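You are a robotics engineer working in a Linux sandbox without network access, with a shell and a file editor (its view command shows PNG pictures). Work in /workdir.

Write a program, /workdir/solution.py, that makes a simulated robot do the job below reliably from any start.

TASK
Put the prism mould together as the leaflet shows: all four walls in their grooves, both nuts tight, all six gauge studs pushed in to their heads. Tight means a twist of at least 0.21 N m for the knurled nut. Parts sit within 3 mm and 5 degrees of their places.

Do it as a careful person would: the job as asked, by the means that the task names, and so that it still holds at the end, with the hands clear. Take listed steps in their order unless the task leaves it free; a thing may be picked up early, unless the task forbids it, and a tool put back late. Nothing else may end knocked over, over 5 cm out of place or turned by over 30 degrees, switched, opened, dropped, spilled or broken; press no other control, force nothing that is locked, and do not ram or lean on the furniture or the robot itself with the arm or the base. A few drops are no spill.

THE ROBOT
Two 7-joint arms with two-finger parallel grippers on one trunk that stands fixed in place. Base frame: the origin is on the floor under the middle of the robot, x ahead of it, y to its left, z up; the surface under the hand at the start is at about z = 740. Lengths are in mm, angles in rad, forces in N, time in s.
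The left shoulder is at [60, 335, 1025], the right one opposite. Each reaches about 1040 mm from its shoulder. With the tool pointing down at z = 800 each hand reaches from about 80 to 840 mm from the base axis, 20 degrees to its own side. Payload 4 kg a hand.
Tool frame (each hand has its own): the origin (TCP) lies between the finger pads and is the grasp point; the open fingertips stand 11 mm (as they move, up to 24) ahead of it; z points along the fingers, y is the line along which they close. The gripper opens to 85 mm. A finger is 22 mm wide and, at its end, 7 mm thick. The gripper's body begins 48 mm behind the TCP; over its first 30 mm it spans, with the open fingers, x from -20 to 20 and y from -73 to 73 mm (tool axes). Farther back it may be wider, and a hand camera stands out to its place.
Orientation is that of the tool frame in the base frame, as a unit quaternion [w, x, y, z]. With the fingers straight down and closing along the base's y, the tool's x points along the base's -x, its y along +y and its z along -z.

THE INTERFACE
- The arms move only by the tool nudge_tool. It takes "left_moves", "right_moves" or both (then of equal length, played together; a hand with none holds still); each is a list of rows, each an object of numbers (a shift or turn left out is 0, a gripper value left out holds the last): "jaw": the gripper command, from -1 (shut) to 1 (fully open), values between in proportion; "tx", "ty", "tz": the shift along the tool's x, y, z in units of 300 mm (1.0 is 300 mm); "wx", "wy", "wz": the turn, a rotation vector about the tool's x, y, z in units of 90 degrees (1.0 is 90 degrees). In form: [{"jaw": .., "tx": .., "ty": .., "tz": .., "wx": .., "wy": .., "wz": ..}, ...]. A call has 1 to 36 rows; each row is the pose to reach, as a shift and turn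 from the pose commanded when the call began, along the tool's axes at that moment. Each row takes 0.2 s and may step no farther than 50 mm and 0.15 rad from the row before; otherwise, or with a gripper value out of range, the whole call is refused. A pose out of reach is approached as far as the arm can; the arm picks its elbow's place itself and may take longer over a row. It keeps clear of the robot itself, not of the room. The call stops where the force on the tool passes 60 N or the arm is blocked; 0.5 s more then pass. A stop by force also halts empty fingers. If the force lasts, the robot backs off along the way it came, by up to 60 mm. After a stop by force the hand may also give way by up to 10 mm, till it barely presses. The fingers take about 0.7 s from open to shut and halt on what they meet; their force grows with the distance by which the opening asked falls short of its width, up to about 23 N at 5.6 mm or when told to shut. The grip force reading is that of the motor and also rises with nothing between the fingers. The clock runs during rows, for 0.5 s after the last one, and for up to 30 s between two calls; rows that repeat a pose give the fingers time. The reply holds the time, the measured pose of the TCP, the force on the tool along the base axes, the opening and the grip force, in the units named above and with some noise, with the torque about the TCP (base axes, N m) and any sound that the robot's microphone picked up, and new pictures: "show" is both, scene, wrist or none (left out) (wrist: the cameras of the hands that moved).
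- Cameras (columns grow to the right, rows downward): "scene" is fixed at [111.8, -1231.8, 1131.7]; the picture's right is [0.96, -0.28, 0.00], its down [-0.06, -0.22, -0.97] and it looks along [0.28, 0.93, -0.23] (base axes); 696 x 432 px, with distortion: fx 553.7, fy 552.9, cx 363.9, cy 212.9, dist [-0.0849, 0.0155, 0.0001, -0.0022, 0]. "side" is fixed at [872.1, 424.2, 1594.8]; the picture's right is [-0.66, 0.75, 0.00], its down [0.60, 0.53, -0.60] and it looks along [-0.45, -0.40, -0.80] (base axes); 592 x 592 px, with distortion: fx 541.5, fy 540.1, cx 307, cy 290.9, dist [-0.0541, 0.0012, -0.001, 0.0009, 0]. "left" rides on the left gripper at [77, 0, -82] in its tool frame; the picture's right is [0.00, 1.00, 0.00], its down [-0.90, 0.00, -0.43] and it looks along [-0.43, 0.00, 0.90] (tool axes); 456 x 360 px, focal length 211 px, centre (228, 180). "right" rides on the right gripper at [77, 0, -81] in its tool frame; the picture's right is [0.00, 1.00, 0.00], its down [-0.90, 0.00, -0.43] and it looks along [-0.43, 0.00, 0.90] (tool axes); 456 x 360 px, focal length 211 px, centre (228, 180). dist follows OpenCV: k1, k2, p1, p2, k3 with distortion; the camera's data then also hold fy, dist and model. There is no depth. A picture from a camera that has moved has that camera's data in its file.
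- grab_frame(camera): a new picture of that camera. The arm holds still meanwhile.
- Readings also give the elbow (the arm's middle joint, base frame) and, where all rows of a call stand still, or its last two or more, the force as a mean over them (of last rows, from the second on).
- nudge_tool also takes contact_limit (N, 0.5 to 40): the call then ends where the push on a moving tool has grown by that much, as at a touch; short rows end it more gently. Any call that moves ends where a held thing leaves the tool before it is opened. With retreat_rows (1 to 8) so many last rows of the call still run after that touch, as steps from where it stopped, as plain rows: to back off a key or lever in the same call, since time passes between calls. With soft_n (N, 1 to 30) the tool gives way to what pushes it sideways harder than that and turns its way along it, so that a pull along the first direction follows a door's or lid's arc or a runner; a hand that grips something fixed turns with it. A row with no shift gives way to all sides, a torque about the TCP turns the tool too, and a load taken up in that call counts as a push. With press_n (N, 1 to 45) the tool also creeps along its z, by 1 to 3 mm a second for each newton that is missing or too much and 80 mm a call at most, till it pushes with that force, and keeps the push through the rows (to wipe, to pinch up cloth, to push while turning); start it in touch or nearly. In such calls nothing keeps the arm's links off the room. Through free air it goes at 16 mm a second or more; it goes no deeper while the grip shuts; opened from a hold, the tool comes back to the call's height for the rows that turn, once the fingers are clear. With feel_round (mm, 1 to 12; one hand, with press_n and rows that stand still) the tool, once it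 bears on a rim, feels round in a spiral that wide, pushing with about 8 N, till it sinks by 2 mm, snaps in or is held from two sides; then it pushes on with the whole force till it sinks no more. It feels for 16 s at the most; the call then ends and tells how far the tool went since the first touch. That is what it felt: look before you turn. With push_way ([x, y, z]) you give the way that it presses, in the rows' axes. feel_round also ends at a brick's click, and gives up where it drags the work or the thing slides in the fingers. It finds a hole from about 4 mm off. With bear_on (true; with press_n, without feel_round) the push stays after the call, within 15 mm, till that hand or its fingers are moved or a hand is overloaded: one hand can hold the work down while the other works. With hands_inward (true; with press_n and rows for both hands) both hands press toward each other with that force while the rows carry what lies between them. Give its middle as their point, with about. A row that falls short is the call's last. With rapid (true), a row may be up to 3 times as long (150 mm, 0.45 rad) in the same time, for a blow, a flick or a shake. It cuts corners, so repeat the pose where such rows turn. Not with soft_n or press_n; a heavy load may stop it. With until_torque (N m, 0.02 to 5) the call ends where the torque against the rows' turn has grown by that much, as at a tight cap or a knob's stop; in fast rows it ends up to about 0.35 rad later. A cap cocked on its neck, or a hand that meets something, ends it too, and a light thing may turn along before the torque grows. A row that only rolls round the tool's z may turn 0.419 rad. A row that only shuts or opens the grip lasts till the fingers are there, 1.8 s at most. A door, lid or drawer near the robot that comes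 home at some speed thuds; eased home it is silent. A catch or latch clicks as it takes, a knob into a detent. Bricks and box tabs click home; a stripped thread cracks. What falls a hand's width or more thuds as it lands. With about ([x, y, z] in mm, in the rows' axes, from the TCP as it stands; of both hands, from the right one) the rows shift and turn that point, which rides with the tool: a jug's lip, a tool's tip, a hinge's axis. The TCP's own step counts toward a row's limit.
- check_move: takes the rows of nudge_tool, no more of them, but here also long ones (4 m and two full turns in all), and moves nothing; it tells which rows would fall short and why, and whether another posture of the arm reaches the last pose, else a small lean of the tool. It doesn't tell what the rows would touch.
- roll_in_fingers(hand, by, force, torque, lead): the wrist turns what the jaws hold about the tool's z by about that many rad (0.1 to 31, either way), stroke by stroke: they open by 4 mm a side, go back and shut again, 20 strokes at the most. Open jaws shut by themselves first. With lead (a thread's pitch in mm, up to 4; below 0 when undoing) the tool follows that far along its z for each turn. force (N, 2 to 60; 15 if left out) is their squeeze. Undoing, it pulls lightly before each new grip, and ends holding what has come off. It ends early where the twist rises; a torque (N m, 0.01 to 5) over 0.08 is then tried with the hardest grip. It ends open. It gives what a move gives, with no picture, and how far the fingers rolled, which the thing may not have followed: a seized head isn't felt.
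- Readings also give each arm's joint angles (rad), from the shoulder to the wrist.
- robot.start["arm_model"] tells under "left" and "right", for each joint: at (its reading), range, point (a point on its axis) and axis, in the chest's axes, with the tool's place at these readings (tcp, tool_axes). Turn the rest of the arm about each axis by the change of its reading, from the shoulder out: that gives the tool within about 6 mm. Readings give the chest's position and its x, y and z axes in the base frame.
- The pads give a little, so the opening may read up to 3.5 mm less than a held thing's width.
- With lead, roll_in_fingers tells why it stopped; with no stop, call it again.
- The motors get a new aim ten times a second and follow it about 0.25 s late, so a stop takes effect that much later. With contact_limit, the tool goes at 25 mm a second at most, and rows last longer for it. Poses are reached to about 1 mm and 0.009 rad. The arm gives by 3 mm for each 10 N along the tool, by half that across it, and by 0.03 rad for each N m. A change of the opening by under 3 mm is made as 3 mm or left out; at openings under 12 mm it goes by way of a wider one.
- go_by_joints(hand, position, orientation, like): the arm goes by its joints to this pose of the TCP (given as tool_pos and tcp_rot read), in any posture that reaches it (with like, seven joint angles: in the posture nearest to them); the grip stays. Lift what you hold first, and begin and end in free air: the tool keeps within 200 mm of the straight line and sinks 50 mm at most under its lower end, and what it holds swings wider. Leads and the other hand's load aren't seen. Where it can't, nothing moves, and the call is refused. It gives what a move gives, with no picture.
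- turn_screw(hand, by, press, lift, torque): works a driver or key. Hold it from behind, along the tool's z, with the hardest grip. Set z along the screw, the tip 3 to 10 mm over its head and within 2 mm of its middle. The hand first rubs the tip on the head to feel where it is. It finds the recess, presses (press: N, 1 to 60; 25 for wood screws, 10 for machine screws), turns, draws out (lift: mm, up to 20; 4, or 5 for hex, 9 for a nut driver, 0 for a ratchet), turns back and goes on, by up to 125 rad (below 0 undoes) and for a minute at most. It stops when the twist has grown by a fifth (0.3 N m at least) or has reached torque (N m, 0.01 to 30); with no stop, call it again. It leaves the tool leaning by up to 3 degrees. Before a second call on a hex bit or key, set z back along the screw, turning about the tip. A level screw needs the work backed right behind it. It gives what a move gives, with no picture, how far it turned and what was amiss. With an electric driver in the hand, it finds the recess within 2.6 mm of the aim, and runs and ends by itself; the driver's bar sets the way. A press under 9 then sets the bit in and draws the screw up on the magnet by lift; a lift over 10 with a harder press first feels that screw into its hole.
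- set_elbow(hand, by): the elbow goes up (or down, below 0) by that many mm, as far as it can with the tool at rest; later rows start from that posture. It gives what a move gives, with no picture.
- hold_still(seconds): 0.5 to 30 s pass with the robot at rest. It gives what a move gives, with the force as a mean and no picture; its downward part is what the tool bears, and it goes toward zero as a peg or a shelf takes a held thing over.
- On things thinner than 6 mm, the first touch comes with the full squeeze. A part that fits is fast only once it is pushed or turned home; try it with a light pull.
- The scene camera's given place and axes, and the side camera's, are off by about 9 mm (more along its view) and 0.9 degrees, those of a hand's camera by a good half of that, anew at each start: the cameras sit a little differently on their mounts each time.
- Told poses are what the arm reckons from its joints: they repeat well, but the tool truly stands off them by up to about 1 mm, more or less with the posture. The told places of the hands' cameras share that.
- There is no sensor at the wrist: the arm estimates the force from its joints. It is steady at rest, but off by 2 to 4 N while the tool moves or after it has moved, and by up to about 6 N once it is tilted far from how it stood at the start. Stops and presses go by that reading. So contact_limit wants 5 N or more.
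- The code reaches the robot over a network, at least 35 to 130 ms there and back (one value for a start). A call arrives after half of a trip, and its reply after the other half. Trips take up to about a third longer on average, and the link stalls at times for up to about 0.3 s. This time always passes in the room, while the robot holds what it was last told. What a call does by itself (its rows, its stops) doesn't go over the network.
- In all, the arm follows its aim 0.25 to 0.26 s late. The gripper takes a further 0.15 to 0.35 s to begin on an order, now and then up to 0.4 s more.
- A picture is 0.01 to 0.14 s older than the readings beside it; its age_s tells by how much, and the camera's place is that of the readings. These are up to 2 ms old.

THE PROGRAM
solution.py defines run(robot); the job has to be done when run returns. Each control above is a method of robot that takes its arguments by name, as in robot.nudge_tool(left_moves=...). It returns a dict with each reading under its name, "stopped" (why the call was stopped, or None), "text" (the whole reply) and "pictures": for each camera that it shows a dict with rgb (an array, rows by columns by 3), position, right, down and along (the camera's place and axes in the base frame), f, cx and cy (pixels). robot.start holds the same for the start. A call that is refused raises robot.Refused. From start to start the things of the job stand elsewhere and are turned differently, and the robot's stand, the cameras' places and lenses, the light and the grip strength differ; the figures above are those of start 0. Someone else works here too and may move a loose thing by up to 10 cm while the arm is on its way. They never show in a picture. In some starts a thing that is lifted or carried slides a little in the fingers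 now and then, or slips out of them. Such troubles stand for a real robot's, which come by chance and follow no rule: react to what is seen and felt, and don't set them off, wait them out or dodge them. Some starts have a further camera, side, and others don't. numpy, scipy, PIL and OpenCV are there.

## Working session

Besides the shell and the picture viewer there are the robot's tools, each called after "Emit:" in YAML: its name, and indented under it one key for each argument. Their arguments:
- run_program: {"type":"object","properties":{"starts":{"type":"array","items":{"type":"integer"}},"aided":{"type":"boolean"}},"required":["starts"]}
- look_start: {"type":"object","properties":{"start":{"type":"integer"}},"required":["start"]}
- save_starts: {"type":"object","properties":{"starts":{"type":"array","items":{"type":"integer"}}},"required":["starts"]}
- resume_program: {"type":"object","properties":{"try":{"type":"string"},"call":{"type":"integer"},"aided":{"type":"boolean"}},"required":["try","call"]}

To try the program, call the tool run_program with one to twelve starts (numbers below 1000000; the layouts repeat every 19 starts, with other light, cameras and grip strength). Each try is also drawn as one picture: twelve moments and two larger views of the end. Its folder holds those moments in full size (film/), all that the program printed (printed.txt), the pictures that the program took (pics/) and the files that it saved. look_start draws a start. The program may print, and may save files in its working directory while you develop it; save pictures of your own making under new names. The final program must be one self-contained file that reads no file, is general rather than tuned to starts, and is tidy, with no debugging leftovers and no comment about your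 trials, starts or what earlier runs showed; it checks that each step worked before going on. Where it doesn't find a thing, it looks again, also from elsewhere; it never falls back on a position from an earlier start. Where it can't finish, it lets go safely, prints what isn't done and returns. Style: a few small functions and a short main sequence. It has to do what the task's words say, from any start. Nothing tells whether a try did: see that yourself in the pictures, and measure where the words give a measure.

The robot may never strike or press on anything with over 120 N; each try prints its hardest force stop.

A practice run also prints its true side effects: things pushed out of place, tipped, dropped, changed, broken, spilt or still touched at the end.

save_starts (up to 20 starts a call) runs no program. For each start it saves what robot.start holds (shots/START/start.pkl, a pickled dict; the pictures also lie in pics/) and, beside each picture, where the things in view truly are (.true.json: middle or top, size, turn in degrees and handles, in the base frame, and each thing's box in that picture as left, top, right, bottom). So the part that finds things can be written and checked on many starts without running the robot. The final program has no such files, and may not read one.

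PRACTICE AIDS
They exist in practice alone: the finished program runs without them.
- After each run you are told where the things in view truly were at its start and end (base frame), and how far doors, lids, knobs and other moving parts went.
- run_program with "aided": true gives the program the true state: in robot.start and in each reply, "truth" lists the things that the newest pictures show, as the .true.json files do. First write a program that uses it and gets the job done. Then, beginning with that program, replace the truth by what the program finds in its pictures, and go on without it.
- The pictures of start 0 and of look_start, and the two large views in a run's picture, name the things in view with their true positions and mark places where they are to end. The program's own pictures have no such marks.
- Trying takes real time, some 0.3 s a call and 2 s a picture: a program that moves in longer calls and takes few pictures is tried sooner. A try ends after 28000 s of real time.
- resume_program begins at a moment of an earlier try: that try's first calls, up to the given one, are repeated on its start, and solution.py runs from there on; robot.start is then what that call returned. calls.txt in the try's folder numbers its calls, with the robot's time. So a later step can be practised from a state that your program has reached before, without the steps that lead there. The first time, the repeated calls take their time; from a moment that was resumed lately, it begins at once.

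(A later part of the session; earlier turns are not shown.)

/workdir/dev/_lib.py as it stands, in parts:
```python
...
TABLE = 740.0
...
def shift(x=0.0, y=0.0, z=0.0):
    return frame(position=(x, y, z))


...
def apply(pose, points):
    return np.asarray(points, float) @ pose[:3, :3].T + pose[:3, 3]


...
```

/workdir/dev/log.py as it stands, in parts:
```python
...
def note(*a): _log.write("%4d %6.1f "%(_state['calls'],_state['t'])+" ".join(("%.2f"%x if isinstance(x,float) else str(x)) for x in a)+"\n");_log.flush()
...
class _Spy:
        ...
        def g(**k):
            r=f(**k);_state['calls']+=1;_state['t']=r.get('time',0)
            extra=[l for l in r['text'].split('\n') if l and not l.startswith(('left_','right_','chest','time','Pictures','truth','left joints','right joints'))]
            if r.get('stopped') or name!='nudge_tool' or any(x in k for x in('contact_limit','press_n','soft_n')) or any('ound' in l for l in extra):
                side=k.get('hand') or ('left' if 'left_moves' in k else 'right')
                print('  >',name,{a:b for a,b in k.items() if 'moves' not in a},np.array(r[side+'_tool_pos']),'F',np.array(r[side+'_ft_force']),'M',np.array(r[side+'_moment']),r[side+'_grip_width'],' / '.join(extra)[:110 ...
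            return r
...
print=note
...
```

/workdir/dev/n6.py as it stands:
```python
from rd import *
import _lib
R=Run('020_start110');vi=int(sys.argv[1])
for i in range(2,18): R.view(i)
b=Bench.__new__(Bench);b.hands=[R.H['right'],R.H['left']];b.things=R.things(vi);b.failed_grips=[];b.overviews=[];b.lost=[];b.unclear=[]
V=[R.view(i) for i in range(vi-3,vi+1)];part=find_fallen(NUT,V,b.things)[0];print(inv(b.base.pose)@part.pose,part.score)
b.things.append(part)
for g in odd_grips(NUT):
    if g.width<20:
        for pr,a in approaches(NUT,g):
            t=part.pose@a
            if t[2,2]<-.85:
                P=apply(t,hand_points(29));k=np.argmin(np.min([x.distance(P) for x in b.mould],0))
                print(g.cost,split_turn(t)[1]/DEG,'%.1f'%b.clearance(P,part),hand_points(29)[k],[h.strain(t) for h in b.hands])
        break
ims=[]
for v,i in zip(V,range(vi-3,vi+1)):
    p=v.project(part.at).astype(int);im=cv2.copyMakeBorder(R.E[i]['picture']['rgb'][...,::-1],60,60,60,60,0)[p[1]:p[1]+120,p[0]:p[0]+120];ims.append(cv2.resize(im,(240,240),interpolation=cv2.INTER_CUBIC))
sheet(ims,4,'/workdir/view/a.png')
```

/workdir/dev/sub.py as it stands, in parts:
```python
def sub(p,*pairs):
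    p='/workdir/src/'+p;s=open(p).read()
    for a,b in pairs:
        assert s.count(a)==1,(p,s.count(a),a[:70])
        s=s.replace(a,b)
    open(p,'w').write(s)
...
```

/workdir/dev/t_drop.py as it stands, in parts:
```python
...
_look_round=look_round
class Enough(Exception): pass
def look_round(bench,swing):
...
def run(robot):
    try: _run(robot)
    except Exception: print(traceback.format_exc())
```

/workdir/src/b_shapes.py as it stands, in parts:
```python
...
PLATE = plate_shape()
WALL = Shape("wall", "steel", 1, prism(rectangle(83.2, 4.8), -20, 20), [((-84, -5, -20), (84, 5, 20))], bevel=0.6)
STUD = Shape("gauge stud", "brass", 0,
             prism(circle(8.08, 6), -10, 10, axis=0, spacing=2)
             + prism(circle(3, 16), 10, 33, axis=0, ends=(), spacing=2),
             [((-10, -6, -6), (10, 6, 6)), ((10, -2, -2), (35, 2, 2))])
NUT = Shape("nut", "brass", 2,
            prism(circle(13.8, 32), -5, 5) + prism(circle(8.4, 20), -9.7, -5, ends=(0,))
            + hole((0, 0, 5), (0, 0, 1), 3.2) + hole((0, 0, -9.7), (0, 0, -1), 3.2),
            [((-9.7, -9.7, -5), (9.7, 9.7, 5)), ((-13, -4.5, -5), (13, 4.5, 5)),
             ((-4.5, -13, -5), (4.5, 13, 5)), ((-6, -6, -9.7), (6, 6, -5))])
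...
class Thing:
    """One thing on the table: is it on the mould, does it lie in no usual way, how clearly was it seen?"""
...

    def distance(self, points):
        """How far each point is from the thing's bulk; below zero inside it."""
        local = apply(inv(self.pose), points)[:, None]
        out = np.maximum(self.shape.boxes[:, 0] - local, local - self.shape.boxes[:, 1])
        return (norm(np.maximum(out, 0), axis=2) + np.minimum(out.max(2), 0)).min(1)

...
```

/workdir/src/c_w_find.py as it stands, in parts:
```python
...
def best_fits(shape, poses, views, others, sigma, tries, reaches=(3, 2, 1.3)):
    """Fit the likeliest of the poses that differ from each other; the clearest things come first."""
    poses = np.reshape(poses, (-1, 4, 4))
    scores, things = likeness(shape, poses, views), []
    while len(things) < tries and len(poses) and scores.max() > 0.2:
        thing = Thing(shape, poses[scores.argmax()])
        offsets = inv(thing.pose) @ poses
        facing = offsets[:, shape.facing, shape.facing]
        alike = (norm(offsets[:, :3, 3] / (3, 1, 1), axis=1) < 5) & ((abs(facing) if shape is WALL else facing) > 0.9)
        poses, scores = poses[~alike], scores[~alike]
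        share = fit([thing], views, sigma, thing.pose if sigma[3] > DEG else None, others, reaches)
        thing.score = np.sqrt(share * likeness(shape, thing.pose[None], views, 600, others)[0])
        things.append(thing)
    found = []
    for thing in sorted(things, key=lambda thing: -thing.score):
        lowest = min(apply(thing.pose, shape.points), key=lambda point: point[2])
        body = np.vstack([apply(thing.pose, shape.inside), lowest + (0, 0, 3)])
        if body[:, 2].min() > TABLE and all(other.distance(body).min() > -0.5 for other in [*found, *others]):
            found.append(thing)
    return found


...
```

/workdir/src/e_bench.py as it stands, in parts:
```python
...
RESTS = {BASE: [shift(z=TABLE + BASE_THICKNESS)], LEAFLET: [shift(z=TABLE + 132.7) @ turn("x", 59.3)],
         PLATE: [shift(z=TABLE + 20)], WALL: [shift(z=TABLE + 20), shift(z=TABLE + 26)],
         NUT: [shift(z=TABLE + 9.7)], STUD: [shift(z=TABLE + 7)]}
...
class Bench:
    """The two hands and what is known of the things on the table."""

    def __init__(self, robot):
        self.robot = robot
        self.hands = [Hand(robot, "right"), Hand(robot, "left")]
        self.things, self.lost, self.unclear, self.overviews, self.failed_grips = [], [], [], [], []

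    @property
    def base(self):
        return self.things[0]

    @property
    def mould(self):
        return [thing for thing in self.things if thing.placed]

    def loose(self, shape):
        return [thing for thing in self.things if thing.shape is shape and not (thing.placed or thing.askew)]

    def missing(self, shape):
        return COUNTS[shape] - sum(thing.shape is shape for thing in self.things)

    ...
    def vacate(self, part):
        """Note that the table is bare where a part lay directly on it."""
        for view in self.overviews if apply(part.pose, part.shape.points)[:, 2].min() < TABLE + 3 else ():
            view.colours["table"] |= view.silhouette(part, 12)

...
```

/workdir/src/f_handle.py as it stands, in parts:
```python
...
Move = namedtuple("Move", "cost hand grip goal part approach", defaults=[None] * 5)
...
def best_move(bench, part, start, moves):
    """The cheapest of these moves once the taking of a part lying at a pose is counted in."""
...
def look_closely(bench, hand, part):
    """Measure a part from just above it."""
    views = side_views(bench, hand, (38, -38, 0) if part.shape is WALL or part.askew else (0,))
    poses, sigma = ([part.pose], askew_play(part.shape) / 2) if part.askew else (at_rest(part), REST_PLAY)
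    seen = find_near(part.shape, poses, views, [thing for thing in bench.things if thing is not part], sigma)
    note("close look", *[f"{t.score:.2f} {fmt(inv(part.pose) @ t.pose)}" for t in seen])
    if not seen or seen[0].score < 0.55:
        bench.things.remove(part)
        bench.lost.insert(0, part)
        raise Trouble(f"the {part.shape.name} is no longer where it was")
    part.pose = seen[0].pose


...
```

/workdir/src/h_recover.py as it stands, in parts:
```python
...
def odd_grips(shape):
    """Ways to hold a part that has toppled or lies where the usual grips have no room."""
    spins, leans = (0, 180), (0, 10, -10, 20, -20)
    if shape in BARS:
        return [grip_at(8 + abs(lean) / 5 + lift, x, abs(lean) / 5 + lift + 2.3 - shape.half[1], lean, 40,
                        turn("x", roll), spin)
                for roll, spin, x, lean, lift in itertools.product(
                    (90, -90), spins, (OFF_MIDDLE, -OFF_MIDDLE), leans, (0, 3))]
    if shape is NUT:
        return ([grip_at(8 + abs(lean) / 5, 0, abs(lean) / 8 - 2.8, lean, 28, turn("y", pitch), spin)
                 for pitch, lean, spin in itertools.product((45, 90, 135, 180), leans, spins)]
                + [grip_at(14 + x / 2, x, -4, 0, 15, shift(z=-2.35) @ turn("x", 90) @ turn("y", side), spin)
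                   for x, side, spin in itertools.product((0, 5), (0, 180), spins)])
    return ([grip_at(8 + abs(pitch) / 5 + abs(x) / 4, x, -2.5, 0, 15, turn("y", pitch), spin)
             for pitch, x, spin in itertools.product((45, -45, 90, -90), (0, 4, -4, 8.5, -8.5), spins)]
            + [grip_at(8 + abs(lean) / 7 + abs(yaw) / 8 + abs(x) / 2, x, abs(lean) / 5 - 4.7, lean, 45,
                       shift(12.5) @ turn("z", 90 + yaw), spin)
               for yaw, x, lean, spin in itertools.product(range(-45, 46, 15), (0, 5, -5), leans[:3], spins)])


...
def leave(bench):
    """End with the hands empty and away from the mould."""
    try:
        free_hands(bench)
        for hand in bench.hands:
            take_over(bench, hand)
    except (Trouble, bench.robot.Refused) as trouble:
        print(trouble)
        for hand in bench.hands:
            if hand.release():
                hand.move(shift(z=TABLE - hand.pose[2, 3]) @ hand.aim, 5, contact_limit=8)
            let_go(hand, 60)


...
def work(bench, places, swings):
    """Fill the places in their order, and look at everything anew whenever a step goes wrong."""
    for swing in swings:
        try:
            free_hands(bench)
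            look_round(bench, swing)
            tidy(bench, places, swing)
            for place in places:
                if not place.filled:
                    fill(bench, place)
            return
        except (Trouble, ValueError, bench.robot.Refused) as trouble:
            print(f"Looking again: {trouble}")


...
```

View /workdir/view/a.png

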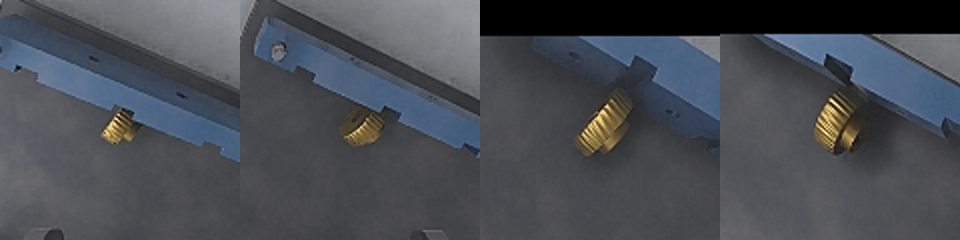

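```bash
cd /workdir/dev; python3 - <<'E'
from sub import *
sub('h_recover.py',('itertools.product((0, 5), (0, 180), spins)','itertools.product((0, 5, 10), (0, 180), spins)'),
('''        except (Trouble, ValueError, bench.robot.Refused) as trouble:
            print(f"Looking again: {trouble}")''','''        except Exception as trouble:
            note(*[traceback.format_exc()] * (not isinstance(trouble, Trouble)))
            print(f"Looking again: {trouble}")'''),
('    except (Trouble, bench.robot.Refused) as trouble:\n        print(trouble)','    except Exception as trouble:\n        print(trouble)'))
sub('f_handle.py',('''    part.pose = seen[0].pose
''','''    part.pose = shift(z=max(0, TABLE - 0.5 - seen[0].lowest[2])) @ seen[0].pose
'''))
sub('b_shapes.py',('''    def distance(self, points):''','''    @property
    def lowest(self):
        points = apply(self.pose, self.shape.points)
        return points[points[:, 2].argmin()]

    def distance(self, points):'''))
sub('c_w_find.py',('''        lowest = min(apply(thing.pose, shape.points), key=lambda point: point[2])
        body = np.vstack([apply(thing.pose, shape.inside), lowest + (0, 0, 3)])''','''        body = np.vstack([apply(thing.pose, shape.inside), thing.lowest + (0, 0, 3)])'''))
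sub('e_bench.py',('if apply(part.pose, part.shape.points)[:, 2].min() < TABLE + 3 else','if part.lowest[2] < TABLE + 3 else'))
E
sed -i 's/class Enough(Exception)/class Enough(BaseException)/; s/except Exception: print(traceback/except BaseException: print(traceback/' t_drop.py t_all.py
cat >> n6.py <<'E'
m=best_move(b,part,part.pose,[Move(g.cost,h,g) for h in b.hands for g in odd_grips(NUT)]);print('best',m.cost)
E
python3 n6.py 143 | tail -1; python3 - <<'E'
from off import *
for S in (PLATE,WALL,NUT,STUD): print(S.name,Thing(S,RESTS[S][0]).lowest)
E
```

```text
best inf
end plate [-100.5   -8.   740. ]
wall [-81.69  -4.8  740.  ]
nut [  8.19   1.3  740.  ]
gauge stud [-10.    -3.03 740.  ]
```

```bash
cd /workdir/dev; sed -i 's/^        break$/        pass/; s/if t\[2,2\]<-.85:/if t[2,2]<-.95 and g.cost>18:/' n6.py; python3 n6.py 143 | tail -12 | cut -c1-100
```

```text
 [ -0.12   0.95  -0.28 -65.61]
 [ -0.99  -0.12  -0.    13.79]
 [  0.     0.     0.     1.  ]] 0.7248883056222594
19.0 [ 6.65 -2.22  0.  ] -5.8 [-11.    18.    23.85] [np.float64(0.0), np.float64(0.0)]
19.0 [-7.77  1.9   0.  ] -5.8 [-11.    14.5   10.05] [np.float64(0.2291900204890709), np.float64(0.0
19.0 [ 6.65 -2.22  0.  ] -5.8 [ 11.   -18.    23.85] [np.float64(0.0), np.float64(0.0)]
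19.0 [-7.77  1.9   0.  ] -5.8 [ 11.   -14.5   10.05] [np.float64(0.0), np.float64(0.0)]
19.0 [ 6.65 -2.22  0.  ] -5.8 [-11.    18.    23.85] [np.float64(0.0), np.float64(0.0)]
19.0 [-7.77  1.9   0.  ] -5.8 [-11.    14.5   10.05] [np.float64(0.2291900204890709), np.float64(0.0
19.0 [ 6.65 -2.22  0.  ] -5.8 [ 11.   -18.    23.85] [np.float64(0.0), np.float64(0.0)]
19.0 [-7.77  1.9   0.  ] -5.8 [ 11.   -14.5   10.05] [np.float64(0.0), np.float64(0.0)]
best inf
```

```bash
cd /workdir; cat build.sh; wc -l src/*.py; cat src/h_recover.py
```

```text
#!/bin/bash
cd /workdir
if [ $# = 0 ]; then cat src/[a-z]_*.py | grep -v '^ *note(' > solution.py; else cat src/[a-z]_*.py > solution.py; fi
for f in "$@"; do printf '\n\n' >> solution.py; cat dev/$f.py >> solution.py; done
python3 -m py_compile solution.py
  101 src/a_frames.py
  180 src/b_shapes.py
  234 src/c_vision.py
  147 src/c_w_find.py
  173 src/d_hand.py
  238 src/e_bench.py
  206 src/f_handle.py
  285 src/g_assemble.py
  212 src/h_recover.py
 1776 total


# ---------------------------------------------------------------- putting right what has fallen

FLIPS = {PLATE: [np.eye(4), turn("y", 180)], WALL: [np.eye(4), turn("x", 180)], NUT: [np.eye(4)],
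         STUD: [turn("x", roll) for roll in range(0, 360, 5)]}
UPSIDE_DOWN = {NUT: [shift(z=TABLE + 5) @ turn("x", 180)]}
OFF_MIDDLE = 23
LAYABLE = -0.68


def views_round(bench, point, swing):
    """Close pictures from four sides of a point."""
    hand = bench.hands[int(point[1] > 0)]
    take_over(bench, hand)
    stations = [apply(shift(*point[:2], TABLE + 20) @ turn("z", yaw + swing), (85, 0, 0)) for yaw in range(45, 360, 90)]
    return [view for station in stations for view in view_of(bench, hand, station, 240, hand.sign * (40 + swing))]


def suspects(bench, shape):
    """Where to look for a missing part: where the overviews show one, where it was last, on the mould,
    and where the overviews only hint at it."""
    unclear, lost = ([thing for thing in things if thing.shape is shape and not among(thing, bench.things)]
                     for things in (bench.unclear, bench.lost))
    yield from [thing for thing in unclear if thing.score > 0.7] + lost[:3] + [bench.base]
    yield from [thing for thing in unclear if thing.score <= 0.7]
    yield from find_fallen(shape, bench.overviews, bench.things)[:3]


def interpret(part, last):
    """Settle which way up a found part is, going by how it last lay, and whether it lies askew."""
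    hint = last.pose[:3, 0] * (last.shape is PLATE)
    part.pose = max((part.pose @ flip for flip in FLIPS[part.shape]), key=lambda pose: pose[2, 2] + pose[:3, 0] @ hint)
    play = (3.5, 4) if part.shape in BARS else (3.2, 9)
    rests = [rest for rest in at_rest(part) if np.less(apart(rest, part.pose), play).all()]
    part.askew, part.pose = not rests, rests[0] if rests else part.pose


def find_started(bench, place, views):
    """A part that is some way into this place."""
    poses = [place.outward(gap) @ bench.base.pose @ place.seat for gap in range(0, place.mouths[-1], 2)]
    return best_fits(place.shape, poses, views, bench.things, SEAT_PLAY[place.shape], 4)[:1]


def search(bench, place, swing):
    """Find a part for this place in close pictures, nearly all of which have to show it."""
    shape = place.shape
    for suspect in suspects(bench, shape):
        views = views_round(bench, suspect.at, swing)
        resting = find(shape, RESTS[shape] + UPSIDE_DOWN.get(shape, []), views, 2, bench.things)
        for part in sorted(resting + find_started(bench, place, views) + find_fallen(shape, views, bench.things),
                           key=lambda part: -part.score - 0.05 * (part in resting)):
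            witnesses = sum(likeness(shape, part.pose[None], [view], 130, bench.things)[0] > 0.3 for view in views)
            note("fallen?", shape.name, part.score, witnesses, part.at, part.pose[2, :3], part in resting)
            if part.score > CLEAR_SIGHT and witnesses >= max(2, len(views) - 1):
                interpret(part, next((thing for thing in bench.lost if thing.shape is shape), bench.base))
                return part
    raise Trouble(f"a {shape.name} is missing")


def odd_grips(shape):
    """Ways to hold a part that has toppled or lies where the usual grips have no room."""
    spins, leans = (0, 180), (0, 10, -10, 20, -20)
    if shape in BARS:
        return [grip_at(8 + abs(lean) / 5 + lift, x, abs(lean) / 5 + lift + 2.3 - shape.half[1], lean, 40,
                        turn("x", roll), spin)
                for roll, spin, x, lean, lift in itertools.product(
                    (90, -90), spins, (OFF_MIDDLE, -OFF_MIDDLE), leans, (0, 3))]
    if shape is NUT:
        return ([grip_at(8 + abs(lean) / 5, 0, abs(lean) / 8 - 2.8, lean, 28, turn("y", pitch), spin)
                 for pitch, lean, spin in itertools.product((45, 90, 135, 180), leans, spins)]
                + [grip_at(14 + x / 2, x, -4, 0, 15, shift(z=-2.35) @ turn("x", 90) @ turn("y", side), spin)
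                   for x, side, spin in itertools.product((0, 5, 10), (0, 180), spins)])
    return ([grip_at(8 + abs(pitch) / 5 + abs(x) / 4, x, -2.5, 0, 15, turn("y", pitch), spin)
             for pitch, x, spin in itertools.product((45, -45, 90, -90), (0, 4, -4, 8.5, -8.5), spins)]
            + [grip_at(8 + abs(lean) / 7 + abs(yaw) / 8 + abs(x) / 2, x, abs(lean) / 5 - 4.7, lean, 45,
                       shift(12.5) @ turn("z", 90 + yaw), spin)
               for yaw, x, lean, spin in itertools.product(range(-45, 46, 15), (0, 5, -5), leans[:3], spins)])


def meetings(giver, taking):
    """Poses of the held part, with their costs, at which the two hands lean toward each other."""
    axes = [giver.grip[:3, 2], taking[:3, 2], giver.grip[:3, 0]]
    half = np.arccos(np.clip(axes[0] @ axes[1], -1, 1)) / 2
    aims = [(0, side * np.sin(half), -np.cos(half)) for side in (-giver.sign, giver.sign)] + [(1, 0, 0)]
    square = frame(Rotation.align_vectors(aims, axes, weights=(1, 1, 0.01))[0].as_matrix())
    hands = [apply(tool, hand_points(FULL_OPENING)) for tool in (giver.grip, taking)]
    points = np.vstack([giver.held.shape.points, *hands])
    for yaw, pitch in itertools.product((0, 25, -25, 50, -50), (0, 30, -30)):
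        turned = turn("z", yaw) @ turn("y", pitch) @ square
        height = OVER_ALL + 2 - apply(turned, points)[:, 2].min()
        for x, y in itertools.product((450, 520), (-120, 0, 120)):
            yield abs(yaw) / 25 + abs(pitch) / 10 + abs(y) / 120 + (x - 450) / 70, shift(x, y, height) @ turned


def hand_over(bench, giver):
    """Pass the held part to the other hand if that can take it from its top; gives the hand that has it then."""
    def fingers(tool, width):
        return np.vstack([apply(tool, hand_points(round(width) + gap)) for gap in (0, GAP)])

    taker, part, back, options = bench.other(giver), giver.held, shift(z=-60), []
    giving = cKDTree(fingers(giver.grip, giver.opening))
    for grip, twin in itertools.product(grips(part.shape, (OFF_MIDDLE, -OFF_MIDDLE)), TWINS[part.shape]):
        taking = twin @ grip.pose
        if taking[2, 2] < -0.999 and giving.query(fingers(taking, grip.width))[0].min() > 3.8:
            options += [(cost + sum(hand.strain(pose @ tool) + hand.strain(pose @ tool @ back)
                                    for hand, tool in ((giver, giver.grip), (taker, taking))), pose, taking, grip)
                        for cost, pose in meetings(giver, taking)]
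    if cheapest(options)[0] == np.inf:
        return giver
    pose, taking, grip = cheapest(options)[1:]
    note("hand over", cheapest(options)[0], pose[:3, 3], pose[:3, 0])
    travel(bench, giver, pose @ giver.grip)
    part.pose = giver.pose @ inv(giver.grip)
    travel(bench, taker, part.pose @ taking @ back, grip.width + GAP)
    close_on(bench, taker, part, part.pose @ taking, grip)
    let_go(giver, 60)
    return taker


def put_aside(bench, hand):
    """Leave the held part on a free spot, as nearly upright as the hand can lay it there."""
    part = hand.held
    take_over(bench, hand)
    rests = [turn(axis, angle) for angle in (0, 90, -90, 180) for axis in "yx"]
    for rest in [rest for rest in rests[1:] if (rest @ hand.grip)[2, 2] < LAYABLE]:
        spots = free_spots(bench, part, shift(z=TABLE - apply(rest, part.shape.points)[:, 2].min()) @ rest)
        options = [(effort(bench, hand, part, shift(z=4) @ spot @ hand.grip, hand.opening, 20)
                    + 8 * abs(spot[0, 2]) + k / 10, spot) for k, spot in enumerate(itertools.islice(spots, 120))]
        if cheapest(options)[0] < np.inf:
            return set_down(bench, hand, cheapest(options)[1])
    raise Trouble(f"there is no room for the {part.shape.name}")


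def relocate(bench, part):
    """Take up a part and put it on a free spot, if a hand can; tells whether one could."""
    ways = grips(part.shape, (0, -12, 12, -26, 26)) + (odd_grips(part.shape) if part.askew else [])
    move = best_move(bench, part, part.pose, [Move(grip.cost, hand, grip) for hand in bench.hands for grip in ways])
    if move.cost < np.inf:
        pick(bench, move)
        put_aside(bench, move.hand if move.grip.pose[2, 2] < LAYABLE else hand_over(bench, move.hand))
    return move.cost < np.inf


def rescue(bench, part):
    """Bring a part that lies askew or hemmed in to a free spot, after its neighbours if they are in the way."""
    neighbours = [thing for thing in bench.things if not thing.placed and thing.shape is not LEAFLET
                  and thing is not part and thing.distance(apply(part.pose, part.shape.inside)).min() < 40]
    while not relocate(bench, part):
        if not neighbours:
            raise Trouble(f"no hand can take up the {part.shape.name}")
        relocate(bench, neighbours.pop())


def tidy(bench, places, swing):
    """Account for every part; what lies askew and is not started in a place is put back on the table."""
    for place in places:
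        while not place.filled and bench.missing(place.shape):
            bench.things.append(search(bench, place, swing))
    for part in sorted(bench.things, key=lambda thing: -thing.at[2]) * 3:
        if part.askew and not any(place.holds(part) for place in places):
            rescue(bench, part)


def free_hands(bench):
    """Draw the empty hands back and put down what the others hold."""
    for hand in sorted(bench.hands, key=lambda hand: bool(hand.held)):
        if hand.held:
            put_aside(bench, hand)
        elif hand.opening < FULL_OPENING - 10:
            let_go(hand, 40)


def leave(bench):
    """End with the hands empty and away from the mould."""
    try:
        free_hands(bench)
        for hand in bench.hands:
            take_over(bench, hand)
    except Exception as trouble:
        print(trouble)
        for hand in bench.hands:
            if hand.release():
                hand.move(shift(z=TABLE - hand.pose[2, 3]) @ hand.aim, 5, contact_limit=8)
            let_go(hand, 60)


# ---------------------------------------------------------------- the job

def work(bench, places, swings):
    """Fill the places in their order, and look at everything anew whenever a step goes wrong."""
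    for swing in swings:
        try:
            free_hands(bench)
            look_round(bench, swing)
            tidy(bench, places, swing)
            for place in places:
                if not place.filled:
                    fill(bench, place)
            return
        except Exception as trouble:
            note(*[traceback.format_exc()] * (not isinstance(trouble, Trouble)))
            print(f"Looking again: {trouble}")


def run(robot):
    bench = Bench(robot)
    places = leaflet_places(bench)
    work(bench, places, [0] + [25, -25, 10, -10] * 4)
    leave(bench)
    left = [place.shape.name for place in places if not place.filled]
    print(f"Not in place: {', '.join(left)}" if left else "The mould is put together.")
```

```bash
cd /workdir; cat src/f_handle.py
```

```text
# ---------------------------------------------------------------- choosing grips

Grip = namedtuple("Grip", "cost pose width")
Move = namedtuple("Move", "cost hand grip goal part approach", defaults=[None] * 5)
TWINS = {shape: [turn("z", yaw) for yaw in range(0, 360, step)]
         for shape, step in ((PLATE, 360), (WALL, 180), (NUT, 15), (STUD, 360))}
GAP = 14


def grip_at(cost, x, z, pitch, width, face=np.eye(4), spin=0):
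    """A grip with the fingertips at a point under a face, leaning about the line along which they close."""
    tool = shift(x, 0, z) @ turn("y", pitch) @ DOWN @ turn("z", spin) @ shift(z=-fingertip(width))
    return Grip(cost, face @ tool, width)


def grips(shape, slides=(0, -12, 12)):
    """The ways to hold a part from its top."""
    ways = []
    for pitch in range(-28, 29, 7):
        cost, sine = abs(pitch) / 7, np.sin(pitch * DEG)
        corner = 11 * abs(sine)
        if shape is NUT:
            ways.append(grip_at(7 * cost, 0, max(-6, corner - 7.5), pitch, 28))
        elif shape is STUD:
            x = -3.5 - max(pitch, 0) * 0.42
            ways += [grip_at(cost, x, corner - 4.7, pitch, 15, spin=spin) for spin in (0, 180)]
        elif shape is WALL:
            ways += [grip_at(cost + abs(x) / 4, x - 13 * sine, corner - 5, pitch, 10) for x in slides]
        else:
            ways += [grip_at(cost + abs(x) / 4, x - 13 * sine, 6, pitch, 16, turn("z", yaw))
                     for x in slides for yaw in (0, 180)]
    return ways


def approaches(shape, grip):
    """The tool's poses at a part that end in this grip once the fingers have turned it square, with their costs."""
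    pads = apply(grip.pose, (0, 0, fingertip(grip.width) - 7))
    rolls = {NUT: (0,), STUD: (0, 4, -4, 8, -8)}.get(shape, (0, 6, -6, 12, -12))
    return [(abs(roll) / 2, twin @ shift(*pads - grip.pose[:3, 2] * abs(roll) / 4) @ turn("x", roll)
             @ shift(*-pads) @ grip.pose) for roll in rolls for twin in TWINS[shape]]


def effort(bench, hand, part, tool, width, rise):
    """What it costs to have the opened hand at a part; infinite if it cannot be there."""
    lean = np.arccos(np.clip(-tool[2, 2], -1, 1)) / DEG
    strain = max(hand.strain(tool), hand.strain(shift(z=rise) @ tool)) + max(lean / 40, lean - 39)
    if strain == np.inf or lean > 52:
        return np.inf
    points = apply(tool, hand_points(round(width) + GAP))
    room = bench.clearance(points[points[:, 2] > TABLE + 8], part)
    if room < 1 or points[:, 2].min() < TABLE + 0.5:
        return np.inf
    failures = sum(abs((tool - other) * (80, 80, 80, 1)).max() < 6 for other in bench.failed_grips)
    return strain + max(0, 6 - room) * (part.shape is not STUD or room < 2) + 4 * failures


def deliveries(bench, part, pose, rise):
    """The ways to leave a part at a pose, the best first; the camera should be over the mould."""
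    goals = [(abs(roll) / 15, pose @ twin @ turn("x", roll)) for twin in TWINS[part.shape]
             for roll in (range(-30, 31, 10) if part.shape is STUD else (0,))]
    moves = []
    for hand, grip in itertools.product(bench.hands, grips(part.shape)):
        price, goal = cheapest((price + effort(bench, hand, part, goal @ grip.pose, grip.width, rise)
                                + norm((goal @ grip.pose @ CAMERA_MOUNT)[:2, 3] - bench.base.at[:2]) / 100, goal)
                               for price, goal in goals)
        if price < np.inf:
            moves.append(Move(grip.cost + price, hand, grip, goal))
    return sorted(moves, key=lambda move: move.cost)


def best_move(bench, part, start, moves):
    """The cheapest of these moves once the taking of a part lying at a pose is counted in."""
    best = Move(np.inf)
    for move in moves:
        for price, approach in approaches(part.shape, move.grip) if move.cost < best.cost else ():
            if move.cost + price < best.cost:
                price += effort(bench, move.hand, part, start @ approach, move.grip.width, 12)
                best = cheapest([best, move._replace(cost=move.cost + price, part=part, approach=approach)])
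    return best


def free_spots(bench, part, rest):
    """Poses in which the part could rest on bare table, those between the two arms first."""
    x, y = part.shape.half[:2] + ((10, 28) if part.shape in BARS else (20, 35))
    patch = np.array(list(itertools.product(np.linspace(-x, x, 9), np.linspace(-y, y, 5), [TABLE])))
    spots = itertools.product(range(380, 730, 35), range(-490, 500, 35))
    for spot in sorted(spots, key=lambda spot: norm(np.subtract(spot, (430, 0)))):
        for pose in (shift(*spot) @ turn("z", yaw) for yaw in range(0, 360, 90)):
            points = apply(pose, patch)
            if bench.clearance(points + (0, 0, 12), part) > 11 and bench.bare(points):
                yield pose @ rest


def plan(bench, shape, moves):
    """Which part to take for one of these moves, and whether it goes straight there or first to a better spot."""
    parts = bench.loose(shape)
    relay = Move(np.inf)
    direct = cheapest([relay] + [best_move(bench, part, part.pose, moves) for part in parts])
    for part in parts[:3] if moves and direct.cost > moves[0].cost + 6 else ():
        for spot in itertools.islice(free_spots(bench, part, RESTS[shape][0]), 24):
            onward = best_move(bench, part, spot, moves).cost + 4
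            if onward + 1 < min(direct.cost, relay.cost - 2):
                move = best_move(bench, part, part.pose, deliveries(bench, part, spot, 20))
                relay = cheapest([relay, move._replace(cost=move.cost + onward)])
    note("plan", shape.name, direct.cost, relay.cost)
    return cheapest([direct, relay]), direct.cost <= relay.cost


# ---------------------------------------------------------------- holding

BRASS_SLIDE = spread((0.1, 0.2, 1.5), (0.1, 1.5, 0.15))
SLIDES = {PLATE: [(spread((1, 0.2, 1.5), (0.1, 8, 0.15)), 5), (spread((1.5, 0.2, 1.5), (0.1, 1.5, 0.15)), 0.5)],
          WALL: [(spread((0.1, 0.2, 1.5), (0.1, 8, 0.15)), 9)], NUT: [(BRASS_SLIDE, 1)], STUD: [(BRASS_SLIDE, 1)]}


def at_rest(part):
    """The poses in which the part would lie as it should where it is."""
    return [shift(z=-part.at[2]) @ upright(part.pose) @ rest for rest in RESTS[part.shape]]


def look_closely(bench, hand, part):
    """Measure a part from just above it."""
    views = side_views(bench, hand, (38, -38, 0) if part.shape is WALL or part.askew else (0,))
    poses, sigma = ([part.pose], askew_play(part.shape) / 2) if part.askew else (at_rest(part), REST_PLAY)
    seen = find_near(part.shape, poses, views, [thing for thing in bench.things if thing is not part], sigma)
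    note("close look", *[f"{t.score:.2f} {fmt(inv(part.pose) @ t.pose)}" for t in seen])
    if not seen or seen[0].score < 0.55:
        bench.things.remove(part)
        bench.lost.insert(0, part)
        raise Trouble(f"the {part.shape.name} is no longer where it was")
    part.pose = shift(z=max(0, TABLE - 0.5 - seen[0].lowest[2])) @ seen[0].pose


def close_on(bench, hand, part, target, grip):
    """Bring the open fingers round a part and shut them."""
    hand.move(hand.within_reach(target @ shift(z=-36)), 15, opening=grip.width + GAP)
    hand.set_opening(grip.width + GAP)
    if hand.move(target, 5, contact_limit=10):
        hand.set_opening(0)
    note("gripped", hand.opening, hand.read("gripper_force"), fmt(inv(target) @ hand.pose))
    if not (-4 < hand.opening - grip.width < 3 or (part.askew and part.shape is STUD and hand.opening > EMPTY)):
        bench.failed_grips.append(target)
        raise Trouble(f"the fingers missed the {part.shape.name}")
    hand.held = part
    hand.grip = grip.pose @ twist(twist_of(inv(target) @ hand.pose) * (1, 0, 1, 0, 1, 0))


def take_hold(bench, move, look=True):
    hand, part = move.hand, move.part
    note("==", part.shape.name, hand.side, part.at, "width", move.grip.width, "cost", move.cost, "lean", split_turn(part.pose @ move.approach)[1] / DEG)
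    take_over(bench, hand)
    travel(bench, hand, hand.within_reach(shift(z=76) @ part.pose @ move.approach), FULL_OPENING)
    if look:
        look_closely(bench, hand, part)
    close_on(bench, hand, part, part.pose @ move.approach, move.grip)
    lengthwise = 0.1 if part.shape is WALL else 2
    hand.grip = measure_grip(bench, hand, hand.look(), spread((lengthwise, 0.8, 0.1), (0.1, 0.05, 0.4)))


def pick(bench, move):
    take_hold(bench, move)
    bench.vacate(move.part)
    move.hand.move(move.hand.within_reach(shift(z=25) @ move.hand.pose), 6)


def measure_grip(bench, hand, view, sigma):
    """The tool's pose in the frame of the held part, as a picture shows it."""
    part = Thing(hand.held.shape, view.tool @ inv(hand.grip))
    if abs(hand.grip[1, 1]) > 0.9:
        pads = frame(part.pose[:3, :3], apply(view.tool, (0, 0, 16)))
        fit([part], [view], sigma, about=pads, others=bench.mould, reaches=(6, 3, 2, 1.3))
    note("held", fmt(hand.grip @ inv(view.tool) @ part.pose), hand.opening, hand.read("ft_force"))
    return inv(part.pose) @ view.tool


def see_held(bench, hand, views):
    """Follow the part if its ends have moved in the fingers beyond doubt, and mask it in the views."""
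    part = hand.held
    ends = np.outer((-1, 1), part.shape.half * (1, 0, 0))
    for sigma, doubt in SLIDES[part.shape]:
        grip = measure_grip(bench, hand, views[-1], sigma)
        if abs(apply(hand.grip @ inv(grip), ends) - ends).max() > doubt:
            note("   moved")
            hand.grip = grip
            break
    for view in views:
        part.pose = view.tool @ inv(hand.grip)
        view.free = view.free & ~view.silhouette(part, 2)


def let_go(hand, distance=24):
    """Open the fingers and draw them back."""
    hand.set_opening(hand.opening + (GAP if hand.release() else 6))
    hand.move(hand.within_reach(hand.aim @ shift(z=-distance)), 8)


def set_down(bench, hand, spot):
    part = hand.held
    travel(bench, hand, hand.within_reach(shift(z=50) @ spot @ hand.grip))
    see_held(bench, hand, [hand.look()])
    if hand.move(hand.within_reach(shift(z=6) @ spot @ hand.grip), 5, contact_limit=8):
        hand.move(shift(z=-1.5) @ spot @ hand.grip, 1.5, contact_limit=6)
    let_go(hand, 32)
    part.pose, part.askew = spot, spot[2, 2] < 0.9
```

```bash
cd /workdir; cat src/g_assemble.py
```

```text
# ---------------------------------------------------------------- assembling

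PLATE_PLAY = np.array([-0.35, -0.15, 0])
PUSH = {PLATE: 12, WALL: 18, NUT: 7, STUD: 18}
SEAT_PLAY = {PLATE: spread((0.4, 0.4, 2), (0.2, 1, 0.2)), WALL: spread((0.5, 0.4, 2), (0.3, 1, 0.2)),
             NUT: spread((0.5, 0.5, 2), (1, 1, 0)), STUD: spread((2, 0.4, 0.4), (20, 1, 1))}
SEATED = 1.6


class Place:
    """Where a part belongs on the base, the way out of there, and how far out it meets each hole.
    The detour tells how the part is borne aside at each distance on its way in."""

    def __init__(self, bench, shape, seat, out, mouths, detour=lambda distance: np.eye(4)):
        self.bench, self.shape, self.mouths, self.detour = bench, shape, mouths, detour
        self.seat = self.local = seat
        self.out, self.filled, self.tries = np.array(out, float), False, 0

    def short_by(self, distance, offset=(0, 0, 0)):
        return self.bench.base.pose @ self.detour(distance) @ shift(*self.out * distance + offset) @ self.local

    def outward(self, distance):
        return shift(*self.bench.base.pose[:3, :3] @ self.out * distance)

    def gaps(self, pose):
        """How far each end of a part at this pose still stands out."""
        ends = np.outer((-0.9, 0.9), self.shape.half * (self.shape in BARS, 0, 0))
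        return (apply(inv(self.bench.base.pose) @ pose, ends) - apply(self.local, ends)) @ self.out

    def holds(self, part):
        """Whether a part is far enough in here to be taken home; a jammed one is better taken out."""
        if self.filled or part.shape is not self.shape or (self.tries % 3 == 2 and part.shape is not NUT):
            return False
        gaps = self.gaps(part.pose)
        aligned = self.outward(gaps.mean()) @ self.bench.base.pose @ self.seat
        distance, angle = apart(nearest(part.pose @ np.array(TWINS[self.shape]), aligned), aligned)
        return distance < 2.5 and angle < 10 and -3 < gaps.max() < self.mouths[-1] - 4


def away_from_nut(side, distance):
    """A nut overhangs the outer groove beside it, so a plate is borne away from it as far as the pins allow."""
    return shift(*side[:3, :3] @ unit(PLATE_PLAY) * np.interp(distance, (8, 13), (2.2, 0)))


def end_first(x, distance):
    """A wall dips one end into its groove and bears against it till the other end is in, too.
    An outer wall also leans away from the nut that overhangs that other end."""
    sign, outer = np.sign(x), abs(x) > 50
    lean = outer * np.interp(distance, (0, 5, 20, 26, 31), (0, 1, 2.2, 3.5, 5))
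    aside = outer * np.interp(distance, (50.5, 53), (0, 2))
    along = np.interp(distance, (26, 32, 42, 44.5), (0.3, 1.3, 1.3, -1))
    dip = np.interp(distance, (30, 44), (0, 3))
    return (shift(x - sign * aside, sign * along, 36) @ turn("y", -sign * lean) @ shift(-x, -84 * sign, distance - 36)
            @ turn("x", -sign * dip) @ shift(0, 84 * sign, -distance))


def leaflet_places(bench):
    """The places in the leaflet's order."""
    sides, up = (np.eye(4), turn("z", 180)), (0, 0, 1)
    plates = [side @ shift(0, -88, 20) @ shift(*PLATE_PLAY) for side in sides]
    return ([Place(bench, PLATE, plate, up, (55, 20), partial(away_from_nut, plate)) for plate in plates]
            + [Place(bench, NUT, side @ shift(92, -88, 49.7), up, (15,)) for side in sides]
            + [Place(bench, WALL, shift(x, 0, 20) @ turn("z", 90), up, (40,), partial(end_first, x)) for x in GROOVES]
            + [Place(bench, STUD, plate @ shift(x, -18, 0) @ turn("z", 90), -plate[:3, 1], (25,))
               for plate in plates for x in GAUGE_HOLES])


def observe(hand, place, views, new=None):
    """Look at the held part and the mould together; tells how far the part still has to go."""
    new = new or [hand.look()]
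    see_held(place.bench, hand, new)
    views[:] = views[:3] + new
    if see_mould(place.bench, views) < 0.5:
        raise Trouble("the mould is no longer where it was")
    note("   off", fmt(inv(place.bench.base.pose @ place.local) @ hand.held.pose), "gap", place.gaps(hand.held.pose))
    return place.gaps(hand.held.pose).max()


def held_gaps(hand, place):
    return place.gaps(hand.pose @ inv(hand.grip))


def feed(hand, place, start, end, limit, sway=0.0):
    """Bring the part along its way. With a sway it circles a little to find its hole; a wall only goes to and fro."""
    count = 2 + int(abs(end - start) * (3.3 if sway else 0.5))
    path = []
    for k, distance in enumerate(np.linspace(start, end, count)):
        radius = sway * (0.35 + 0.65 * abs(np.sin(0.37 * k))) * (2 < k < count - 1)
        offset = radius * np.array([np.cos(k), np.sin(k) * (place.shape is not WALL), 0])
        path.append(hand.within_reach(place.short_by(distance, offset) @ hand.grip))
    return hand.follow(between(hand.aim, path[0], 4, 0.03) + path[1:], contact_limit=limit)


def back_out(hand, place, mouth):
    """Draw the held part back from a hole's mouth; the first stroke partly goes into relaxing the arm."""
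    for _ in range(2):
        distance = max(0, mouth + 6 - held_gaps(hand, place).min())
        hand.move(hand.within_reach(place.outward(distance) @ hand.aim), 4, contact_limit=30)
        hand.aim = hand.pose


def line_up(hand, place, views):
    """Hold the part just before its first hole and look at it there."""
    hand.move(hand.within_reach(place.short_by(place.mouths[0] + 6) @ hand.grip), 5, contact_limit=10)
    observe(hand, place, views)


def thread_on(hand, place, views):
    """Take a plate or a nut onto each of its pins, swaying more widely at each try."""
    line_up(hand, place, views)
    for mouth in place.mouths:
        for sway in (0.9, 1.5, 2.2, 3.0):
            note("attempt", mouth, sway)
            feed(hand, place, held_gaps(hand, place).max(), mouth + 2.5, 10)
            feed(hand, place, mouth + 2.5, mouth - 6, 12, sway)
            if observe(hand, place, views) < mouth - 3.7:
                break
            back_out(hand, place, mouth)
        else:
            raise Trouble(f"the {place.shape.name} does not find its way in")


def poke_in(hand, place, views):
    """Take a stud into its hole, aiming round about where that seems to be till it slides in."""
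    line_up(hand, place, views)
    grip = hand.grip
    for down, aside in np.vstack([(0, 0), circle(1.5, 6), circle(2.8, 8)]) + (0.4, 0):
        note("attempt 25", down, aside)
        hand.grip = shift(0, aside, -down) @ grip
        feed(hand, place, 30, 28, 10)
        feed(hand, place, 28, 19, 12)
        note("   off", fmt(inv(place.bench.base.pose @ place.local) @ hand.pose @ inv(hand.grip)))
        if held_gaps(hand, place).max() < 21.3:
            feed(hand, place, 19, 12, 12)
            if held_gaps(hand, place).max() < 15.5:
                return
        back_out(hand, place, 25)
    raise Trouble("the gauge stud does not find its way in")


def level(hand, place):
    """Stand the held wall on the plates beside its grooves, which tells its height and slope in the fingers."""
    stand = place.bench.base.pose @ shift(-16 * np.sign(place.seat[0, 3]), 0, 40) @ place.local
    for grip in [shift(along) @ hand.grip for along in (0, -3, 3, -6, 6)]:
        above = hand.within_reach(shift(z=18) @ stand @ grip)
        hand.move(above, 8)
        if not hand.move(hand.within_reach(shift(z=-8) @ stand @ grip), 1.8, contact_limit=13):
            note("level", fmt(inv(stand) @ hand.pose @ inv(grip)), (grip - hand.grip)[0, 3])
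            hand.grip = twist(twist_of(inv(stand) @ hand.pose @ inv(grip)) * (0, 0, 1, 0, 1, 0)) @ grip
            return
        hand.move(above, 8)
    raise Trouble("the wall does not come to stand on the plates")


def slot_in(hand, place, views):
    """Take a wall into both of its grooves."""
    for sway in (1.6, 2.0, 2.5):
        note("attempt", sway)
        level(hand, place)
        observe(hand, place, views)
        feed(hand, place, 57, 51, 10)
        if feed(hand, place, 51, 33, 20, sway):
            feed(hand, place, 33, 22, 18)
        if observe(hand, place, views) < 33:
            return
        back_out(hand, place, 40)
    raise Trouble("the wall does not find its way in")


def insert(bench, hand, place):
    """Take the held part to its place and start it there."""
    views = []
    travel(bench, hand, raised(hand, place.short_by(place.mouths[0] + 9) @ hand.grip))
    try:
        observe(hand, place, views, side_views(bench, hand, (32, -32, 0)))
        {WALL: slot_in, STUD: poke_in}.get(place.shape, thread_on)(hand, place, views)
    except Trouble:
        if hand.held:
            bench.failed_grips.append(bench.base.pose @ place.local @ hand.grip)
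            back_out(hand, place, place.mouths[0])
        raise


def tighten(hand):
    """Run the held nut down and twist it tight."""
    def roll(**options):
        hand.reply = hand.robot.roll_in_fingers(hand=hand.side, lead=1.0, **options)
        hand.aim = hand.pose
        return "twist" in (hand.reply["stopped"] or "")

    hand.release()
    if not any(roll(by=31.0, force=15, torque=0.23) for _ in range(6)):
        raise Trouble("the nut does not come tight")
    roll(by=2.0, force=30, torque=0.3)


def check(bench, hand, place, part):
    """Look at a part that was let go, from other sides if need be; tells how far it stands out of its place."""
    hand.move(raised(hand, hand.aim), 15, opening=FULL_OPENING)
    gap = max(0, place.gaps(part.pose).mean())
    for yaw in (None, 150, 70):
        views = view_of(bench, hand, place.short_by(0)[:3, 3], 200, hand.sign * yaw) if yaw else []
        views += side_views(bench, hand, (45, -45) if views else (45, -45, 0))
        see_mould(bench, views)
        part.pose = place.outward(gap) @ bench.base.pose @ place.local
        share = fit([part], views, SEAT_PLAY[part.shape], part.pose, bench.things, (6, 3, 2, 1.3))
        note("seated", share, fmt(inv(bench.base.pose @ place.local) @ part.pose), place.gaps(part.pose))
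        if share > 0.62:
            return place.gaps(part.pose).max()
    raise Trouble(f"the {part.shape.name} is not in its place")


def press(hand, place, part):
    """Push the end that stands out with the shut fingertips."""
    gaps = place.gaps(part.pose)
    if part.shape is STUD:
        touch = shift(-21 - 20 * max(0, -hand.grip[0, 2]), 0, -3)
    else:
        touch = shift((-58, 58)[gaps.argmax()], 0, 20)
    tool = place.bench.base.pose @ place.local @ touch @ frame(hand.grip[:3, :3]) @ shift(z=-fingertip(0))
    before = place.outward(gaps.max() + 6) @ tool
    travel(place.bench, hand, raised(hand, before), 0)
    if hand.move(hand.within_reach(before), 5, contact_limit=10):
        hand.move(place.outward(-8) @ tool, 1.5, contact_limit=30)
        part.pose = place.outward(max(0, gaps.mean() - apart(before, hand.pose)[0] + 6)) @ place.short_by(0)
    hand.move(hand.within_reach(place.outward(6) @ hand.aim), 5)
    hand.move(raised(hand, hand.aim), 15)


def finish(bench, hand, place):
    """Take the held part home, let go and see that it sits."""
    part = hand.held
    place.tries += 1
    feed(hand, place, held_gaps(hand, place).max(), -3, PUSH[part.shape])
    if part.shape is NUT:
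        tighten(hand)
    let_go(hand, 32 if part.shape is WALL else 24)
    presses = 0 if part.shape is NUT else 3
    while check(bench, hand, place, part) > SEATED:
        if not presses:
            raise Trouble(f"the {part.shape.name} does not go home")
        press(hand, place, part)
        presses -= 1
    part.pose, part.placed, part.askew, place.filled = bench.base.pose @ place.local, True, False, True


def ways_into(bench, place, part, rise):
    """The moves that leave a part in a place; a nut is only turned by an upright tool."""
    moves = deliveries(bench, part, bench.base.pose @ place.seat, rise)
    return [move for move in moves if part.shape is not NUT or move.grip.pose[2, 2] < -0.999]


def fetch(bench, place):
    """Bring a loose part and start it in its place; gives the hand that holds it."""
    parts = bench.loose(place.shape)
    moves = ways_into(bench, place, parts[0], (place.mouths[0] - 4) * place.out[2]) if parts else []
    for _ in range(4) if moves else ():
        move, direct = plan(bench, place.shape, moves)
        if move.cost == np.inf:
            rescue(bench, parts[0])
            continue
        pick(bench, move)
        if direct:
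            place.local = inv(bench.base.pose) @ move.goal
            insert(bench, move.hand, place)
            return move.hand
        set_down(bench, move.hand, move.goal)
    raise Trouble(f"no hand can take a {place.shape.name} to its place")


def take_up(bench, place, part):
    """Take hold of a part that is already started in its place; gives the hand."""
    for move in ways_into(bench, place, part, 0)[:1]:
        place.local = inv(bench.base.pose) @ move.goal
        part.pose = place.outward(place.gaps(part.pose).mean()) @ move.goal
        take_hold(bench, move._replace(part=part, approach=move.grip.pose), look=False)
        return move.hand
    raise Trouble(f"no hand can reach the {part.shape.name}")


def fill(bench, place):
    started = [thing for thing in bench.things if thing.askew and place.holds(thing)]
    finish(bench, take_up(bench, place, started[0]) if started else fetch(bench, place), place)
```

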